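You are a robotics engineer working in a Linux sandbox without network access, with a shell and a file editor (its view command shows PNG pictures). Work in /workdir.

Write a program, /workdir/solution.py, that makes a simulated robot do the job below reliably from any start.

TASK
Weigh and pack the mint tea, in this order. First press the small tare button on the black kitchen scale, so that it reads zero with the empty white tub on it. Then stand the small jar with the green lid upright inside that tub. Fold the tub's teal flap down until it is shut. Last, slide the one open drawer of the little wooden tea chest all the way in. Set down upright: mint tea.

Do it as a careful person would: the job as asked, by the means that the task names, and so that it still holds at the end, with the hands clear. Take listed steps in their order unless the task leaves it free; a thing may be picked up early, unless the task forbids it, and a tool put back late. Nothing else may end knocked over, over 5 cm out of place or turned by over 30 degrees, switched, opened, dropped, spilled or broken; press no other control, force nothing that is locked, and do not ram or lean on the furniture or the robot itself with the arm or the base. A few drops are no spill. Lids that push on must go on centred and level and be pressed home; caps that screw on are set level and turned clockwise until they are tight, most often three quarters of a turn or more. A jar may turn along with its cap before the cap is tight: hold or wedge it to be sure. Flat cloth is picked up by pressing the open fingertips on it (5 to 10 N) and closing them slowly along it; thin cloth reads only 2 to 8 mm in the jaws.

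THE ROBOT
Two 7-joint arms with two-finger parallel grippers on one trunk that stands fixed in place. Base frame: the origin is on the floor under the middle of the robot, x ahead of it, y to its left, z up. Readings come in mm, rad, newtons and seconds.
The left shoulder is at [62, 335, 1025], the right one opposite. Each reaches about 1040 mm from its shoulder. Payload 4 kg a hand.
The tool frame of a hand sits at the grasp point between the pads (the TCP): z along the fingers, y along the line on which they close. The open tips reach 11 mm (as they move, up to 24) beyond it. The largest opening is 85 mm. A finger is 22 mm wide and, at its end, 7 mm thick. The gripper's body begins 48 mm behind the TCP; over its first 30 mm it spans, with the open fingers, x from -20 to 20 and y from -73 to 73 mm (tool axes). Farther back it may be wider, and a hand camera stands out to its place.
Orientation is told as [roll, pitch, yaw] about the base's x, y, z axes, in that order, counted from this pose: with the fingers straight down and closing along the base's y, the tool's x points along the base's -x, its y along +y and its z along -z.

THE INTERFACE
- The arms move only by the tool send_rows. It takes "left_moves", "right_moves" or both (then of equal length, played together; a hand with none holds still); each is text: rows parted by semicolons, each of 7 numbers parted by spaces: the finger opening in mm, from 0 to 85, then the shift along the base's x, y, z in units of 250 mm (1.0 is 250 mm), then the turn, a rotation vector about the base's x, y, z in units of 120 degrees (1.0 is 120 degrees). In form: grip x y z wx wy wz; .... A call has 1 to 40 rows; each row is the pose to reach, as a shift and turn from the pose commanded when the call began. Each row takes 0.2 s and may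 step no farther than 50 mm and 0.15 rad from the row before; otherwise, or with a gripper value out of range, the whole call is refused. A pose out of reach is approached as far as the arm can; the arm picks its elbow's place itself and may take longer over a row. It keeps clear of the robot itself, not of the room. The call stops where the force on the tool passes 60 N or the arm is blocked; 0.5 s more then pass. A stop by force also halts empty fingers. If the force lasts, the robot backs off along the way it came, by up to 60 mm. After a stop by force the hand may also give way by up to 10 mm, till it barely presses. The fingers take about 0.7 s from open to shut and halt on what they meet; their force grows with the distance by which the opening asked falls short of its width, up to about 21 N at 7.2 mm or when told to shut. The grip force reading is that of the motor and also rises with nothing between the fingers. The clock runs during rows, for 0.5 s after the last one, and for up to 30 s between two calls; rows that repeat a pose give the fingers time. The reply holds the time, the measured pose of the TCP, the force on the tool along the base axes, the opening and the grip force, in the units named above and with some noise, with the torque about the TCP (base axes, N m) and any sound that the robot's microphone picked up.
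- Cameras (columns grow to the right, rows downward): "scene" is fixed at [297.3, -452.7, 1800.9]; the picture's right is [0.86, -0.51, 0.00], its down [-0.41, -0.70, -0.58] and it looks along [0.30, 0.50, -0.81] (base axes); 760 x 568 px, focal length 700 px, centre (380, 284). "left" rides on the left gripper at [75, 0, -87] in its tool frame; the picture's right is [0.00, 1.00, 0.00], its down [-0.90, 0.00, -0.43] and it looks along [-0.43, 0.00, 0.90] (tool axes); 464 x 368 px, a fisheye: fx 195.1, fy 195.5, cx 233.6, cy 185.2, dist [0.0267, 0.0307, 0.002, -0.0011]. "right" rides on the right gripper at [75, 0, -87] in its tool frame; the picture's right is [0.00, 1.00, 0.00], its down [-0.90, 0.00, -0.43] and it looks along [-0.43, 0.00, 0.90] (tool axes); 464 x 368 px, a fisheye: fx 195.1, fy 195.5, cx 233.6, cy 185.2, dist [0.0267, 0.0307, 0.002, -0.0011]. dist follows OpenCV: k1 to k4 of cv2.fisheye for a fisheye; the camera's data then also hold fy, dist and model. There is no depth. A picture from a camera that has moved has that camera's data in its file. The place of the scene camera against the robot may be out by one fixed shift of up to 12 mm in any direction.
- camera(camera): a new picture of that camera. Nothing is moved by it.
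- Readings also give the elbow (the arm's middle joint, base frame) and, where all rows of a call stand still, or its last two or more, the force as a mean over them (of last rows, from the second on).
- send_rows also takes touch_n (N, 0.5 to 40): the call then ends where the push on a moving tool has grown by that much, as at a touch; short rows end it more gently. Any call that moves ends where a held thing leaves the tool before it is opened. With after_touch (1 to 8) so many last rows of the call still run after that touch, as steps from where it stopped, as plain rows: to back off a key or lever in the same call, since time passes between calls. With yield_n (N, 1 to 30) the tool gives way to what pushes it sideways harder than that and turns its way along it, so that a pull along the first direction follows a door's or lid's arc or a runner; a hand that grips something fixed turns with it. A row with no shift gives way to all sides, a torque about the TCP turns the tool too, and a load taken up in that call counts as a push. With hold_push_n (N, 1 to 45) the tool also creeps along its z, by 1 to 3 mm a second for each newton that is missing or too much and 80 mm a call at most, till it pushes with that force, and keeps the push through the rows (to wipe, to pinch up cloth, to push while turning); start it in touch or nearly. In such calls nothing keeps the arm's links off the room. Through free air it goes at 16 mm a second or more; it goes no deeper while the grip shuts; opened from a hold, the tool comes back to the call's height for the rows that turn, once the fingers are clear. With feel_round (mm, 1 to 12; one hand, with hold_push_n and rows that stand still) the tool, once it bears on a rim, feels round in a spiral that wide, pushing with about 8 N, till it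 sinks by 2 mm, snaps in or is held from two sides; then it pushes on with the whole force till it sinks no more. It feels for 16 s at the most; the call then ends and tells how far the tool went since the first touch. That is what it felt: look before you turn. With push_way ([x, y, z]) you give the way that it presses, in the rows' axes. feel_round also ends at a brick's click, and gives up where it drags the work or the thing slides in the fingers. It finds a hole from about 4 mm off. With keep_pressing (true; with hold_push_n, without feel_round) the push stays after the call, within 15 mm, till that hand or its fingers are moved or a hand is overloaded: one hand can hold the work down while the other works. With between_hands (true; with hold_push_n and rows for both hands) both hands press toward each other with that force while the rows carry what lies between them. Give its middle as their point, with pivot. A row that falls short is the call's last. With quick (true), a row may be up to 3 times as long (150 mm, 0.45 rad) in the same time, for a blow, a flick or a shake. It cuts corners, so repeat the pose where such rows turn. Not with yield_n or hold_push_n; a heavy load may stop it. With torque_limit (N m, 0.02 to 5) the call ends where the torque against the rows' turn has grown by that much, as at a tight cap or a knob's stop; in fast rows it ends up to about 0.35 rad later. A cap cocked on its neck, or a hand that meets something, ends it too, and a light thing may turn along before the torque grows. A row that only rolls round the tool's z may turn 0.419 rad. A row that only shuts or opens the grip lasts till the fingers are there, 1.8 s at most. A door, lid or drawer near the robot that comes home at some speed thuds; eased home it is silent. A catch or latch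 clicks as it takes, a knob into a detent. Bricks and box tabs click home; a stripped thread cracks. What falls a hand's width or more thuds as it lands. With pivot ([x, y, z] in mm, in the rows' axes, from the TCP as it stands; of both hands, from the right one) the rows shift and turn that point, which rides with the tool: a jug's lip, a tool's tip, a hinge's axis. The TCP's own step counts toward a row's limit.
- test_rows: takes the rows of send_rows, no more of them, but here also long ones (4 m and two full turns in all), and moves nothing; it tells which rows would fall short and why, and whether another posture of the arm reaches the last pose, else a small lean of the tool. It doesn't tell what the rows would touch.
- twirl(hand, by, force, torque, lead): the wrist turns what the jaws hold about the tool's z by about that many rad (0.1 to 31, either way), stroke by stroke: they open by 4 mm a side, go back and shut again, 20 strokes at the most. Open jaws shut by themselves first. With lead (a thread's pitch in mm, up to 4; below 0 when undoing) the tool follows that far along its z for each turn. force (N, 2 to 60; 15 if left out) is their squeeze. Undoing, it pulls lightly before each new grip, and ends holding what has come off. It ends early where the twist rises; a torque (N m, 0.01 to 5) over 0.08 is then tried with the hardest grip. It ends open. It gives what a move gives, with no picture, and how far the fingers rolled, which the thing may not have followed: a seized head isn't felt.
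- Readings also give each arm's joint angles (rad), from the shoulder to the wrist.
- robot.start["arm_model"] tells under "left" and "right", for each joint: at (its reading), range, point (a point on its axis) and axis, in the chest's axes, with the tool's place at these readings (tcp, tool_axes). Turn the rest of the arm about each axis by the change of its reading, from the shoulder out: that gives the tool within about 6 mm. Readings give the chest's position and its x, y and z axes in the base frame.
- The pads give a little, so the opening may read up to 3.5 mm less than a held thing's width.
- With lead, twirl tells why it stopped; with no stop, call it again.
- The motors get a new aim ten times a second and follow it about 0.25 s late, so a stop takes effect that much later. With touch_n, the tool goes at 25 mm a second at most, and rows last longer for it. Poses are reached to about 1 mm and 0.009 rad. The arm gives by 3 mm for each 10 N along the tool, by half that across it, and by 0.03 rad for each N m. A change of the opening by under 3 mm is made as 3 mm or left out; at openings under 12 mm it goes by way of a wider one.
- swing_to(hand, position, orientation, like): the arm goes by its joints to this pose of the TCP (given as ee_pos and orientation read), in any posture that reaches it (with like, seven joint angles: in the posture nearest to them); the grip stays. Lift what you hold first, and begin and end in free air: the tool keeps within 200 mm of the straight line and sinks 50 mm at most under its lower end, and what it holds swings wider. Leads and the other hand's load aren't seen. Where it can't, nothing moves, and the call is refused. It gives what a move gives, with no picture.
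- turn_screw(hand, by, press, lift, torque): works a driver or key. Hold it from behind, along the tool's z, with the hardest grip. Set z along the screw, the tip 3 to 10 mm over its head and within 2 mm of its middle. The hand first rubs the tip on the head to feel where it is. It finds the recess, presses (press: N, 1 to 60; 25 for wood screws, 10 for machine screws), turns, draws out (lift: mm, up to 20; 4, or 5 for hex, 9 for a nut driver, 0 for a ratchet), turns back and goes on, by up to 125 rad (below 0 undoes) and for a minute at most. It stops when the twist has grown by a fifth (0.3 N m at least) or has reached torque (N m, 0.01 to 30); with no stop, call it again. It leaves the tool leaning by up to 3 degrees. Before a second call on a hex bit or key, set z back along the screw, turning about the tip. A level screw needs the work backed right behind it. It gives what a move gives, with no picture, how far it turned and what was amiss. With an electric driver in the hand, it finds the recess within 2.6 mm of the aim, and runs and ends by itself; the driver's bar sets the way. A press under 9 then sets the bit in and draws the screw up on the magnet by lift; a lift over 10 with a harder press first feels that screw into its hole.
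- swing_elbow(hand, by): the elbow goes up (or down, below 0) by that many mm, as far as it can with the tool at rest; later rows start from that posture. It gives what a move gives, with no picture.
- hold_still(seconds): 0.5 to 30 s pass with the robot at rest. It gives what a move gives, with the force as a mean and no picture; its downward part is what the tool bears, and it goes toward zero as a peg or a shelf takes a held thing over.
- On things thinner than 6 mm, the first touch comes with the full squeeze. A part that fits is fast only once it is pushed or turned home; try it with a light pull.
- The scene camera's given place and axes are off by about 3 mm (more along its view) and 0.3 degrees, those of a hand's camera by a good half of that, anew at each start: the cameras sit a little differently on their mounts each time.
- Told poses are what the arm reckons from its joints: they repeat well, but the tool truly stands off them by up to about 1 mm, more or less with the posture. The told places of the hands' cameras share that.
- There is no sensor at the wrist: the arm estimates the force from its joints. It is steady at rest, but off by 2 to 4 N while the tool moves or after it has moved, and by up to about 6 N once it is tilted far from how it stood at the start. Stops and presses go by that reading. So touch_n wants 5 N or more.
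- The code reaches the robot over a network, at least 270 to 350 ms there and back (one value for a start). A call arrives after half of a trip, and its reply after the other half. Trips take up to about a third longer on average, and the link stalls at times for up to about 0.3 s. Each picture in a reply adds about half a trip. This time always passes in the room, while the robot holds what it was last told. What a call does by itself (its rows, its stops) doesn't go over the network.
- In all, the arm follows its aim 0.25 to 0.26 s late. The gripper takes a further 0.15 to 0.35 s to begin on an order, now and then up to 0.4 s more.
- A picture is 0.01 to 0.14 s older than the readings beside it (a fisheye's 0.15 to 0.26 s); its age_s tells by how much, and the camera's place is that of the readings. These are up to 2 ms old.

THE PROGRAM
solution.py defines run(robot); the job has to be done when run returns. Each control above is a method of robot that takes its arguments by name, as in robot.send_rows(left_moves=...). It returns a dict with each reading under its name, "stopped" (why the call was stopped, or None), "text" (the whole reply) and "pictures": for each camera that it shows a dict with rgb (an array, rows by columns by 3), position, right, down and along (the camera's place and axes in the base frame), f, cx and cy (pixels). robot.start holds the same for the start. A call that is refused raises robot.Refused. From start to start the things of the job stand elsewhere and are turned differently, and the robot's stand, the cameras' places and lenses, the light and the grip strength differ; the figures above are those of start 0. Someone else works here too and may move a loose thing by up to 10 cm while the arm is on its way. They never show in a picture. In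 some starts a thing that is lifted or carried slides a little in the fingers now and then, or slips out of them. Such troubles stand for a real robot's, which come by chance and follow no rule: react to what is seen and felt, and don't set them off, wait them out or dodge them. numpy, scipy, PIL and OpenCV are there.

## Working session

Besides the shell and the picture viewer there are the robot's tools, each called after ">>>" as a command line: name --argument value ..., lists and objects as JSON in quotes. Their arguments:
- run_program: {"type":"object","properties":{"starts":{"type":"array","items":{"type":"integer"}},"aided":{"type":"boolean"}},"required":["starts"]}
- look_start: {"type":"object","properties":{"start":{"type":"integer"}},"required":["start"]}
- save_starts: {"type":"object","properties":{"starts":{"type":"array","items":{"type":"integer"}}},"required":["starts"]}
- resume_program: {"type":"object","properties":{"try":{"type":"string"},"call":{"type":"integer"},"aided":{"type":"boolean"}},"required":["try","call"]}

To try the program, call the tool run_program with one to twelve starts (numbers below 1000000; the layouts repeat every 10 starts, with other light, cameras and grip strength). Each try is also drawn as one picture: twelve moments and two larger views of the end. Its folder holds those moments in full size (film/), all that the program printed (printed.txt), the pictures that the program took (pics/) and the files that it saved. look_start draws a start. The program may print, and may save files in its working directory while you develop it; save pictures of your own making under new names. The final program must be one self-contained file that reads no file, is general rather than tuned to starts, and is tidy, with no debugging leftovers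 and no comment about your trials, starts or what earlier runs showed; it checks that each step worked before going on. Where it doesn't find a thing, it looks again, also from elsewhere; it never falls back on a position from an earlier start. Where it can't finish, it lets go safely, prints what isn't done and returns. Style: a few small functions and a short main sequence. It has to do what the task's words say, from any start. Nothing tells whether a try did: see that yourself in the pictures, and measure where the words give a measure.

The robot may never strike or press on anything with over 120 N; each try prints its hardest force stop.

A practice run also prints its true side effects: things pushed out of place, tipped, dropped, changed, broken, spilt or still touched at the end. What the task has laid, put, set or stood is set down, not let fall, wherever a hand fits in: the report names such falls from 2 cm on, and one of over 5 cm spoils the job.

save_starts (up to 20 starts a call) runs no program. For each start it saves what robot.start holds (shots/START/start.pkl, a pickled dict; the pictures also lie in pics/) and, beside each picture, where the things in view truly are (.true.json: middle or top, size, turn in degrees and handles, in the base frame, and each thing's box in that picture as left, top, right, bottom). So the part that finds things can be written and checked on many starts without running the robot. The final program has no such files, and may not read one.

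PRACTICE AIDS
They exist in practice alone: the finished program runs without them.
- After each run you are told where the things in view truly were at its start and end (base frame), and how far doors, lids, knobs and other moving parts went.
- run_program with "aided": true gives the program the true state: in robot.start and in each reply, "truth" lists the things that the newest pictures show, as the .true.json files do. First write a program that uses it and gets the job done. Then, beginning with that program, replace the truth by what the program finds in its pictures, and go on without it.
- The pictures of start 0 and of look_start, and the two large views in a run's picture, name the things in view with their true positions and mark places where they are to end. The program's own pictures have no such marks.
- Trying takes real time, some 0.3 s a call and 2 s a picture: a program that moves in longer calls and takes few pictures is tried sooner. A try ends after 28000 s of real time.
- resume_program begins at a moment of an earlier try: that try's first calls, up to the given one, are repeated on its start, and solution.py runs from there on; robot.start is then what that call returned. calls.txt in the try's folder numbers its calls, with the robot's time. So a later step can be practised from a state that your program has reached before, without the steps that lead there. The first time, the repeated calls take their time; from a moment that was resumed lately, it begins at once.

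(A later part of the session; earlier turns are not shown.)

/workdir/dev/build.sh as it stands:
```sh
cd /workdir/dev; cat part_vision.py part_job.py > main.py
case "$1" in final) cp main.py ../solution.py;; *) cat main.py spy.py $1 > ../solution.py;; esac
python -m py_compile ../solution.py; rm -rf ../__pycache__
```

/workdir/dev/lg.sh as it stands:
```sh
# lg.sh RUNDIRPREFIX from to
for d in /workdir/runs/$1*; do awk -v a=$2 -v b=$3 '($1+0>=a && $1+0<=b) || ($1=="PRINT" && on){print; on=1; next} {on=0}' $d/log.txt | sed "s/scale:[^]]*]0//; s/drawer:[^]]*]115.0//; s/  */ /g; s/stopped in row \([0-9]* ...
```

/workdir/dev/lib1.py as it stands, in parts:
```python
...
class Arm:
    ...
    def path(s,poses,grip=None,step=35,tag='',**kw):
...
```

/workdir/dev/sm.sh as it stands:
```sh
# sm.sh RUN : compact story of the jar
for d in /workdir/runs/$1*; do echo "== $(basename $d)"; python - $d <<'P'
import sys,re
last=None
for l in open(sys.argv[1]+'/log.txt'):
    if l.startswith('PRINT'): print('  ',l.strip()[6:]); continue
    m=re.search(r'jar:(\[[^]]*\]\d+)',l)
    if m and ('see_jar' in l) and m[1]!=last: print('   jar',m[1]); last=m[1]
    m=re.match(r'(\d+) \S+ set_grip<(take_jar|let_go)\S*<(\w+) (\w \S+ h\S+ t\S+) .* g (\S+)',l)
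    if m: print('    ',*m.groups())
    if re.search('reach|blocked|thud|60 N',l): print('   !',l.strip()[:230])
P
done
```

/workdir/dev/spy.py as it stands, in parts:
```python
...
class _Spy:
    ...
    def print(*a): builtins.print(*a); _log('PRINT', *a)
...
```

>>> run_program --starts '[300,301,302,303,304,305,306,307,308,309]' --aided true

```text
start 300: the program ran to its end; ended at 246 s after 96 calls; force stops 1, the hardest at 60 N; side effects: none; picture: runs/043_start300/film.png
truly, at the start (base frame, mm): kitchen scale tare button middle [489.0, -235.0, 959.0], slid to -0.0 (shut 0.0, open 2.0); mint tea jar middle [662.0, 151.0, 966.0], turned -62.0 degrees; dummy keeper tub top [593.0, -180.0, 961.0], turned 0.0 degrees; dummy keeper lid middle [593.0, -122.0, 1071.0], turned to 105.0 degrees (shut 0.0, open 105.0); mint tea drawer middle [846.0, 50.0, 972.0], slid to 115.0 (shut 0.0, open 115.0); dummy keeper tub middle [593.0, -180.0, 988.0], turned 0.0 degrees; kitchen scale middle [575.0, -180.0, 949.0], turned -90.0 degrees
truly, at the end (base frame, mm): kitchen scale tare button middle [489.0, -235.0, 959.0], slid to -0.0 (shut 0.0, open 2.0); dummy keeper lid middle [594.0, -185.0, 1021.0], turned to -0.0 degrees (shut 0.0, open 105.0); mint tea drawer middle [961.0, 50.0, 972.0], slid to 0.0 (shut 0.0, open 115.0); dummy keeper tub middle [594.0, -179.0, 988.0], turned 0.0 degrees; kitchen scale middle [575.0, -180.0, 949.0], turned -90.0 degrees; mango baby food middle [716.0, 316.0, 995.0], turned -18.0 degrees
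truly, parts that move: kitchen scale tare button slides from 0 (shut) to 2 (open) mm: -0 at the start, -0 to 1.4 on the way, -0 at the end; dummy keeper lid turns from 0 (shut) to 105 (open) degrees: 105 at the start, -0 to 105 on the way, -0 at the end; mint tea drawer slides from 0 (shut) to 115 (open) mm: 115 at the start, -0 to 115 on the way, 0 at the end; baby jar carousel turns from 0 (shut) to 360 (open) degrees: -0 at the start, -0 to -0 on the way, -0 at the end; fennel tea drawer slides from 0 (shut) to 115 (open) mm: 0 at the start, 0 to 0 on the way, 0 at the end; rooibos tea drawer slides from 0 (shut) to 115 (open) mm: 0 at the start, 0 to 0 on the way, 0 at the end; berry tea drawer slides from 0 (shut) to 115 (open) mm: 0 at the start, 0 to 0 on the way, 0 at the end; vegetable top drawer slides from 0 (shut) to 420 (open) mm: 0 at the start, 0 to 0 on the way, 0 at the end
pack_jar: the jar is not in the fingers
pack_jar: the jar is not in the fingers
All done.

start 301: the program ran to its end; ended at 195 s after 67 calls; force stops 0; side effects: none; picture: runs/043_start301/film.png
truly, at the start (base frame, mm): kitchen scale tare button middle [594.0, -127.0, 959.0], slid to -0.0 (shut 0.0, open 2.0); mint tea jar middle [766.0, 144.0, 966.0], turned 147.0 degrees; dummy keeper tub top [698.0, -72.0, 961.0], turned 0.0 degrees; dummy keeper lid middle [698.0, -14.0, 1071.0], turned to 105.0 degrees (shut 0.0, open 105.0); mint tea drawer middle [846.0, 50.0, 972.0], slid to 115.0 (shut 0.0, open 115.0); dummy keeper tub middle [698.0, -72.0, 988.0], turned 0.0 degrees; kitchen scale middle [680.0, -72.0, 949.0], turned -90.0 degrees
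truly, at the end (base frame, mm): kitchen scale tare button middle [594.0, -127.0, 959.0], slid to -0.0 (shut 0.0, open 2.0); dummy keeper lid middle [698.0, -78.0, 1021.0], turned to -0.0 degrees (shut 0.0, open 105.0); mint tea drawer middle [961.0, 50.0, 972.0], slid to 0.0 (shut 0.0, open 115.0); mango baby food middle [716.0, 316.0, 995.0], turned -18.0 degrees
truly, parts that move: kitchen scale tare button slides from 0 (shut) to 2 (open) mm: -0 at the start, -0 to 1.5 on the way, -0 at the end; dummy keeper lid turns from 0 (shut) to 105 (open) degrees: 105 at the start, -0 to 105 on the way, -0 at the end; mint tea drawer slides from 0 (shut) to 115 (open) mm: 115 at the start, -0 to 115 on the way, 0 at the end; baby jar carousel turns from 0 (shut) to 360 (open) degrees: -0 at the start, -0 to -0 on the way, -0 at the end; berry tea drawer slides from 0 (shut) to 115 (open) mm: 0 at the start, 0 to 0 on the way, 0 at the end; fennel tea drawer slides from 0 (shut) to 115 (open) mm: 0 at the start, 0 to 0 on the way, 0 at the end; camomile tea drawer slides from 0 (shut) to 115 (open) mm: 0 at the start, 0 to 0 on the way, 0 at the end; alarm battery flap turns from 0 (shut) to 150 (open) degrees: 0 at the start, 0 to 0 on the way, 0 at the end
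All done.

start 302: the program ran to its end; ended at 205 s after 73 calls; force stops 0; side effects: none; picture: runs/043_start302/film.png
truly, at the start (base frame, mm): kitchen scale tare button middle [644.0, -9.0, 959.0], slid to -0.0 (shut 0.0, open 2.0); mint tea jar middle [571.0, 374.0, 966.0], turned 58.0 degrees; dummy keeper tub top [748.0, 46.0, 961.0], turned 0.0 degrees; dummy keeper lid middle [748.0, 104.0, 1071.0], turned to 105.0 degrees (shut 0.0, open 105.0); mint tea drawer middle [896.0, 150.0, 972.0], slid to 115.0 (shut 0.0, open 115.0)
truly, at the end (base frame, mm): kitchen scale tare button middle [644.0, -9.0, 959.0], slid to -0.0 (shut 0.0, open 2.0); dummy keeper tub top [748.0, 47.0, 961.0], turned 0.0 degrees; dummy keeper lid middle [748.0, 41.0, 1021.0], turned to -0.0 degrees (shut 0.0, open 105.0); mint tea drawer middle [1011.0, 150.0, 972.0], slid to 0.0 (shut 0.0, open 115.0)
truly, parts that move: kitchen scale tare button slides from 0 (shut) to 2 (open) mm: -0 at the start, -0 to 1.5 on the way, -0 at the end; dummy keeper lid turns from 0 (shut) to 105 (open) degrees: 105 at the start, -0 to 105 on the way, -0 at the end; mint tea drawer slides from 0 (shut) to 115 (open) mm: 115 at the start, -0 to 115 on the way, 0 at the end; baby jar carousel turns from 0 (shut) to 360 (open) degrees: -0 at the start, -0 to -0 on the way, -0 at the end; berry tea drawer slides from 0 (shut) to 115 (open) mm: 0 at the start, 0 to 0 on the way, 0 at the end; fennel tea drawer slides from 0 (shut) to 115 (open) mm: 0 at the start, 0 to 0 on the way, 0 at the end; camomile tea drawer slides from 0 (shut) to 115 (open) mm: 0 at the start, 0 to 0 on the way, 0 at the end; vegetable top drawer slides from 0 (shut) to 420 (open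) mm: 0 at the start, 0 to 0 on the way, 0 at the end
All done.

start 303: the program ran to its end; ended at 183 s after 70 calls; force stops 0; side effects: none; picture: runs/043_start303/film.png
truly, at the start (base frame, mm): kitchen scale tare button middle [538.0, -185.0, 959.0], slid to -0.0 (shut 0.0, open 2.0); mint tea jar middle [767.0, 3.0, 966.0], turned 67.0 degrees; dummy keeper lid middle [642.0, -72.0, 1071.0], turned to 105.0 degrees (shut 0.0, open 105.0); mint tea drawer middle [846.0, 100.0, 972.0], slid to 115.0 (shut 0.0, open 115.0); dummy keeper tub middle [642.0, -130.0, 988.0], turned 0.0 degrees; kitchen scale middle [624.0, -130.0, 949.0], turned -90.0 degrees
truly, at the end (base frame, mm): kitchen scale tare button middle [538.0, -185.0, 959.0], slid to -0.0 (shut 0.0, open 2.0); dummy keeper lid middle [642.0, -135.0, 1021.0], turned to -0.0 degrees (shut 0.0, open 105.0); mint tea drawer middle [961.0, 100.0, 972.0], slid to 0.0 (shut 0.0, open 115.0); dummy keeper tub middle [642.0, -129.0, 988.0], turned 0.0 degrees; kitchen scale middle [624.0, -130.0, 949.0], turned -90.0 degrees; mango baby food middle [716.0, 366.0, 995.0], turned -18.0 degrees; baby jar carousel middle [740.0, 440.0, 969.0], turned to -0.0 degrees (shut 0.0, open 360.0)
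truly, parts that move: kitchen scale tare button slides from 0 (shut) to 2 (open) mm: -0 at the start, -0 to 1.4 on the way, -0 at the end; dummy keeper lid turns from 0 (shut) to 105 (open) degrees: 105 at the start, -0 to 105 on the way, -0 at the end; mint tea drawer slides from 0 (shut) to 115 (open) mm: 115 at the start, -0 to 115 on the way, 0 at the end; baby jar carousel turns from 0 (shut) to 360 (open) degrees: -0 at the start, -0 to -0 on the way, -0 at the end; berry tea drawer slides from 0 (shut) to 115 (open) mm: 0 at the start, 0 to 0 on the way, 0 at the end; fennel tea drawer slides from 0 (shut) to 115 (open) mm: 0 at the start, 0 to 0 on the way, 0 at the end; camomile tea drawer slides from 0 (shut) to 115 (open) mm: 0 at the start, 0 to 0 on the way, 0 at the end; alarm battery flap turns from 0 (shut) to 150 (open) degrees: 0 at the start, 0 to 0 on the way, 0 at the end
All done.

start 304: the program ran to its end; ended at 184 s after 70 calls; force stops 1, the hardest at 60 N; side effects: none; picture: runs/043_start304/film.png
truly, at the start (base frame, mm): kitchen scale tare button middle [594.0, -225.0, 959.0], slid to -0.0 (shut 0.0, open 2.0); mint tea jar middle [767.0, 48.0, 966.0], turned 138.0 degrees; dummy keeper lid middle [698.0, -112.0, 1071.0], turned to 105.0 degrees (shut 0.0, open 105.0); mint tea drawer middle [846.0, 100.0, 972.0], slid to 115.0 (shut 0.0, open 115.0)
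truly, at the end (base frame, mm): kitchen scale tare button middle [594.0, -225.0, 959.0], slid to -0.0 (shut 0.0, open 2.0); dummy keeper tub top [699.0, -169.0, 961.0], turned 0.0 degrees; dummy keeper lid middle [699.0, -175.0, 1021.0], turned to -0.0 degrees (shut 0.0, open 105.0); mint tea drawer middle [961.0, 100.0, 972.0], slid to 0.0 (shut 0.0, open 115.0); mango baby food middle [716.0, 366.0, 995.0], turned -18.0 degrees; dummy keeper tub middle [699.0, -169.0, 988.0], turned 0.0 degrees; kitchen scale middle [680.0, -170.0, 949.0], turned -90.0 degrees; baby jar carousel middle [740.0, 440.0, 969.0], turned to -0.0 degrees (shut 0.0, open 360.0)
truly, parts that move: kitchen scale tare button slides from 0 (shut) to 2 (open) mm: -0 at the start, -0 to 1 on the way, -0 at the end; dummy keeper lid turns from 0 (shut) to 105 (open) degrees: 105 at the start, -0 to 105 on the way, -0 at the end; mint tea drawer slides from 0 (shut) to 115 (open) mm: 115 at the start, -0 to 115 on the way, 0 at the end; baby jar carousel turns from 0 (shut) to 360 (open) degrees: -0 at the start, -0 to -0 on the way, -0 at the end; alarm battery flap turns from 0 (shut) to 150 (open) degrees: 0 at the start, 0 to 0 on the way, 0 at the end; berry tea drawer slides from 0 (shut) to 115 (open) mm: 0 at the start, 0 to 0 on the way, 0 at the end; camomile tea drawer slides from 0 (shut) to 115 (open) mm: 0 at the start, 0 to 0 on the way, 0 at the end; fennel tea drawer slides from 0 (shut) to 115 (open) mm: 0 at the start, 0 to 0 on the way, 0 at the end
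All done.

start 305: the program ran to its end; ended at 177 s after 63 calls; force stops 0; side effects: none; picture: runs/043_start305/film.png
truly, at the start (base frame, mm): kitchen scale tare button middle [627.0, -185.0, 959.0], slid to -0.0 (shut 0.0, open 2.0); mint tea jar middle [544.0, -51.0, 966.0], turned -158.0 degrees; dummy keeper tub top [731.0, -130.0, 961.0], turned 0.0 degrees; dummy keeper lid middle [731.0, -72.0, 1071.0], turned to 105.0 degrees (shut 0.0, open 105.0); mint tea drawer middle [846.0, 100.0, 972.0], slid to 115.0 (shut 0.0, open 115.0)
truly, at the end (base frame, mm): kitchen scale tare button middle [627.0, -185.0, 959.0], slid to -0.0 (shut 0.0, open 2.0); mint tea jar middle [731.0, -128.0, 988.0], turned -78.0 degrees; dummy keeper tub top [731.0, -129.0, 961.0], turned 0.0 degrees; dummy keeper lid middle [731.0, -135.0, 1021.0], turned to -0.0 degrees (shut 0.0, open 105.0); mint tea drawer middle [961.0, 100.0, 972.0], slid to 0.0 (shut 0.0, open 115.0); mango baby food middle [716.0, 366.0, 995.0], turned -18.0 degrees; baby jar carousel middle [740.0, 440.0, 969.0], turned to -0.0 degrees (shut 0.0, open 360.0)
truly, parts that move: kitchen scale tare button slides from 0 (shut) to 2 (open) mm: -0 at the start, -0 to 1.2 on the way, -0 at the end; dummy keeper lid turns from 0 (shut) to 105 (open) degrees: 105 at the start, -0 to 105 on the way, -0 at the end; mint tea drawer slides from 0 (shut) to 115 (open) mm: 115 at the start, -0 to 115 on the way, 0 at the end; baby jar carousel turns from 0 (shut) to 360 (open) degrees: -0 at the start, -0 to -0 on the way, -0 at the end; berry tea drawer slides from 0 (shut) to 115 (open) mm: 0 at the start, 0 to 0 on the way, 0 at the end; alarm battery flap turns from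 0 (shut) to 150 (open) degrees: 0 at the start, 0 to 0 on the way, 0 at the end; camomile tea drawer slides from 0 (shut) to 115 (open) mm: 0 at the start, 0 to 0 on the way, 0 at the end; fennel tea drawer slides from 0 (shut) to 115 (open) mm: 0 at the start, 0 to 0 on the way, 0 at the end
All done.

start 306: the program ran to its end; ended at 226 s after 89 calls; force stops 0; side effects: none; picture: runs/043_start306/film.png
truly, at the start (base frame, mm): kitchen scale tare button middle [697.0, -235.0, 959.0], slid to -0.0 (shut 0.0, open 2.0); mint tea jar middle [566.0, 130.0, 966.0], turned 97.0 degrees; dummy keeper tub top [801.0, -180.0, 961.0], turned 0.0 degrees; dummy keeper lid middle [801.0, -122.0, 1071.0], turned to 105.0 degrees (shut 0.0, open 105.0); mint tea drawer middle [846.0, 50.0, 972.0], slid to 115.0 (shut 0.0, open 115.0)
truly, at the end (base frame, mm): kitchen scale tare button middle [697.0, -235.0, 959.0], slid to -0.0 (shut 0.0, open 2.0); mint tea jar middle [800.0, -180.0, 988.0], turned 153.0 degrees; dummy keeper tub top [801.0, -180.0, 961.0], turned 0.0 degrees; dummy keeper lid middle [801.0, -186.0, 1021.0], turned to -0.0 degrees (shut 0.0, open 105.0); mint tea drawer middle [961.0, 50.0, 972.0], slid to 0.0 (shut 0.0, open 115.0); mango baby food middle [716.0, 316.0, 995.0], turned -18.0 degrees; baby jar carousel middle [740.0, 390.0, 969.0], turned to -0.0 degrees (shut 0.0, open 360.0)
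truly, parts that move: kitchen scale tare button slides from 0 (shut) to 2 (open) mm: -0 at the start, -0 to 1.6 on the way, -0 at the end; dummy keeper lid turns from 0 (shut) to 105 (open) degrees: 105 at the start, -0 to 105 on the way, -0 at the end; mint tea drawer slides from 0 (shut) to 115 (open) mm: 115 at the start, -0 to 115 on the way, 0 at the end; baby jar carousel turns from 0 (shut) to 360 (open) degrees: -0 at the start, -0 to -0 on the way, -0 at the end; alarm battery flap turns from 0 (shut) to 150 (open) degrees: 0 at the start, 0 to 0 on the way, 0 at the end; berry tea drawer slides from 0 (shut) to 115 (open) mm: 0 at the start, 0 to 0 on the way, 0 at the end; camomile tea drawer slides from 0 (shut) to 115 (open) mm: 0 at the start, 0 to 0 on the way, 0 at the end; fennel tea drawer slides from 0 (shut) to 115 (open) mm: 0 at the start, 0 to 0 on the way, 0 at the end
pack_jar: the jar is not in the fingers
pack_jar: the jar is not where it was
All done.

start 307: the program ran to its end; ended at 175 s after 67 calls; force stops 0; side effects: none; picture: runs/043_start307/film.png
truly, at the start (base frame, mm): kitchen scale tare button middle [511.0, -185.0, 959.0], slid to -0.0 (shut 0.0, open 2.0); mint tea jar middle [714.0, 127.0, 966.0], turned -178.0 degrees; dummy keeper tub top [615.0, -130.0, 961.0], turned 0.0 degrees; dummy keeper lid middle [615.0, -72.0, 1071.0], turned to 105.0 degrees (shut 0.0, open 105.0); mint tea drawer middle [846.0, 100.0, 972.0], slid to 115.0 (shut 0.0, open 115.0); dummy keeper tub middle [615.0, -130.0, 988.0], turned 0.0 degrees; kitchen scale middle [597.0, -130.0, 949.0], turned -90.0 degrees
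truly, at the end (base frame, mm): kitchen scale tare button middle [511.0, -185.0, 959.0], slid to -0.0 (shut 0.0, open 2.0); dummy keeper lid middle [615.0, -136.0, 1021.0], turned to -0.0 degrees (shut 0.0, open 105.0); mint tea drawer middle [961.0, 100.0, 972.0], slid to 0.0 (shut 0.0, open 115.0); dummy keeper tub middle [615.0, -130.0, 988.0], turned 0.0 degrees; kitchen scale middle [597.0, -130.0, 949.0], turned -90.0 degrees; mango baby food middle [716.0, 366.0, 995.0], turned -18.0 degrees; baby jar carousel middle [740.0, 440.0, 969.0], turned to -0.0 degrees (shut 0.0, open 360.0)
truly, parts that move: kitchen scale tare button slides from 0 (shut) to 2 (open) mm: -0 at the start, -0 to 1.5 on the way, -0 at the end; dummy keeper lid turns from 0 (shut) to 105 (open) degrees: 105 at the start, -0 to 105 on the way, -0 at the end; mint tea drawer slides from 0 (shut) to 115 (open) mm: 115 at the start, -0 to 115 on the way, 0 at the end; baby jar carousel turns from 0 (shut) to 360 (open) degrees: -0 at the start, -0 to -0 on the way, -0 at the end; fennel tea drawer slides from 0 (shut) to 115 (open) mm: 0 at the start, 0 to 0 on the way, 0 at the end; berry tea drawer slides from 0 (shut) to 115 (open) mm: 0 at the start, 0 to 0 on the way, 0 at the end; rooibos tea drawer slides from 0 (shut) to 115 (open) mm: 0 at the start, 0 to 0 on the way, 0 at the end; breakfast tea drawer slides from 0 (shut) to 115 (open) mm: 0 at the start, 0 to 0 on the way, 0 at the end
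All done.

start 308: the program ran to its end; ended at 187 s after 67 calls; force stops 0; side effects: none; picture: runs/043_start308/film.png
truly, at the start (base frame, mm): kitchen scale tare button middle [512.0, -185.0, 959.0], slid to -0.0 (shut 0.0, open 2.0); mint tea jar middle [521.0, 224.0, 966.0], turned -102.0 degrees; dummy keeper tub top [616.0, -130.0, 961.0], turned 0.0 degrees; dummy keeper lid middle [616.0, -72.0, 1071.0], turned to 105.0 degrees (shut 0.0, open 105.0); mint tea drawer middle [846.0, 100.0, 972.0], slid to 115.0 (shut 0.0, open 115.0); dummy keeper tub middle [616.0, -130.0, 988.0], turned 0.0 degrees; kitchen scale middle [598.0, -130.0, 949.0], turned -90.0 degrees
truly, at the end (base frame, mm): kitchen scale tare button middle [512.0, -185.0, 959.0], slid to -0.0 (shut 0.0, open 2.0); dummy keeper lid middle [616.0, -136.0, 1021.0], turned to -0.0 degrees (shut 0.0, open 105.0); mint tea drawer middle [961.0, 100.0, 972.0], slid to 0.0 (shut 0.0, open 115.0); dummy keeper tub middle [616.0, -130.0, 988.0], turned 0.0 degrees; kitchen scale middle [598.0, -130.0, 949.0], turned -90.0 degrees; mango baby food middle [716.0, 366.0, 995.0], turned -18.0 degrees; baby jar carousel middle [740.0, 440.0, 969.0], turned to -0.0 degrees (shut 0.0, open 360.0)
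truly, parts that move: kitchen scale tare button slides from 0 (shut) to 2 (open) mm: -0 at the start, -0 to 0.7 on the way, -0 at the end; dummy keeper lid turns from 0 (shut) to 105 (open) degrees: 105 at the start, -0 to 105 on the way, -0 at the end; mint tea drawer slides from 0 (shut) to 115 (open) mm: 115 at the start, -0 to 115 on the way, 0 at the end; baby jar carousel turns from 0 (shut) to 360 (open) degrees: -0 at the start, -0 to -0 on the way, -0 at the end; vegetable top drawer slides from 0 (shut) to 420 (open) mm: 0 at the start, 0 to 0 on the way, 0 at the end; rooibos tea drawer slides from 0 (shut) to 115 (open) mm: 0 at the start, 0 to 0 on the way, 0 at the end; breakfast tea drawer slides from 0 (shut) to 115 (open) mm: 0 at the start, 0 to 0 on the way, 0 at the end; berry tea drawer slides from 0 (shut) to 115 (open) mm: 0 at the start, 0 to 0 on the way, 0 at the end
All done.

start 309: the program ran to its end; ended at 177 s after 66 calls; force stops 0; side effects: none; picture: runs/043_start309/film.png
truly, at the start (base frame, mm): kitchen scale tare button middle [644.0, -162.0, 959.0], slid to -0.0 (shut 0.0, open 2.0); mint tea jar middle [561.0, 119.0, 966.0], turned 89.0 degrees; dummy keeper tub top [748.0, -107.0, 961.0], turned 0.0 degrees; dummy keeper lid middle [748.0, -49.0, 1071.0], turned to 105.0 degrees (shut 0.0, open 105.0); mint tea drawer middle [896.0, 50.0, 972.0], slid to 115.0 (shut 0.0, open 115.0)
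truly, at the end (base frame, mm): kitchen scale tare button middle [644.0, -162.0, 959.0], slid to -0.0 (shut 0.0, open 2.0); dummy keeper lid middle [748.0, -113.0, 1021.0], turned to -0.0 degrees (shut 0.0, open 105.0); mint tea drawer middle [1011.0, 50.0, 972.0], slid to 0.0 (shut 0.0, open 115.0)
truly, parts that move: kitchen scale tare button slides from 0 (shut) to 2 (open) mm: -0 at the start, -0 to 1.1 on the way, -0 at the end; dummy keeper lid turns from 0 (shut) to 105 (open) degrees: 105 at the start, -0 to 105 on the way, -0 at the end; mint tea drawer slides from 0 (shut) to 115 (open) mm: 115 at the start, -0 to 115 on the way, 0 at the end; baby jar carousel turns from 0 (shut) to 360 (open) degrees: -0 at the start, -0 to -0 on the way, -0 at the end; berry tea drawer slides from 0 (shut) to 115 (open) mm: 0 at the start, 0 to 0 on the way, 0 at the end; fennel tea drawer slides from 0 (shut) to 115 (open) mm: 0 at the start, 0 to 0 on the way, 0 at the end; alarm battery flap turns from 0 (shut) to 150 (open) degrees: 0 at the start, 0 to 0 on the way, 0 at the end; camomile tea drawer slides from 0 (shut) to 115 (open) mm: 0 at the start, 0 to 0 on the way, 0 at the end
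All done.
```

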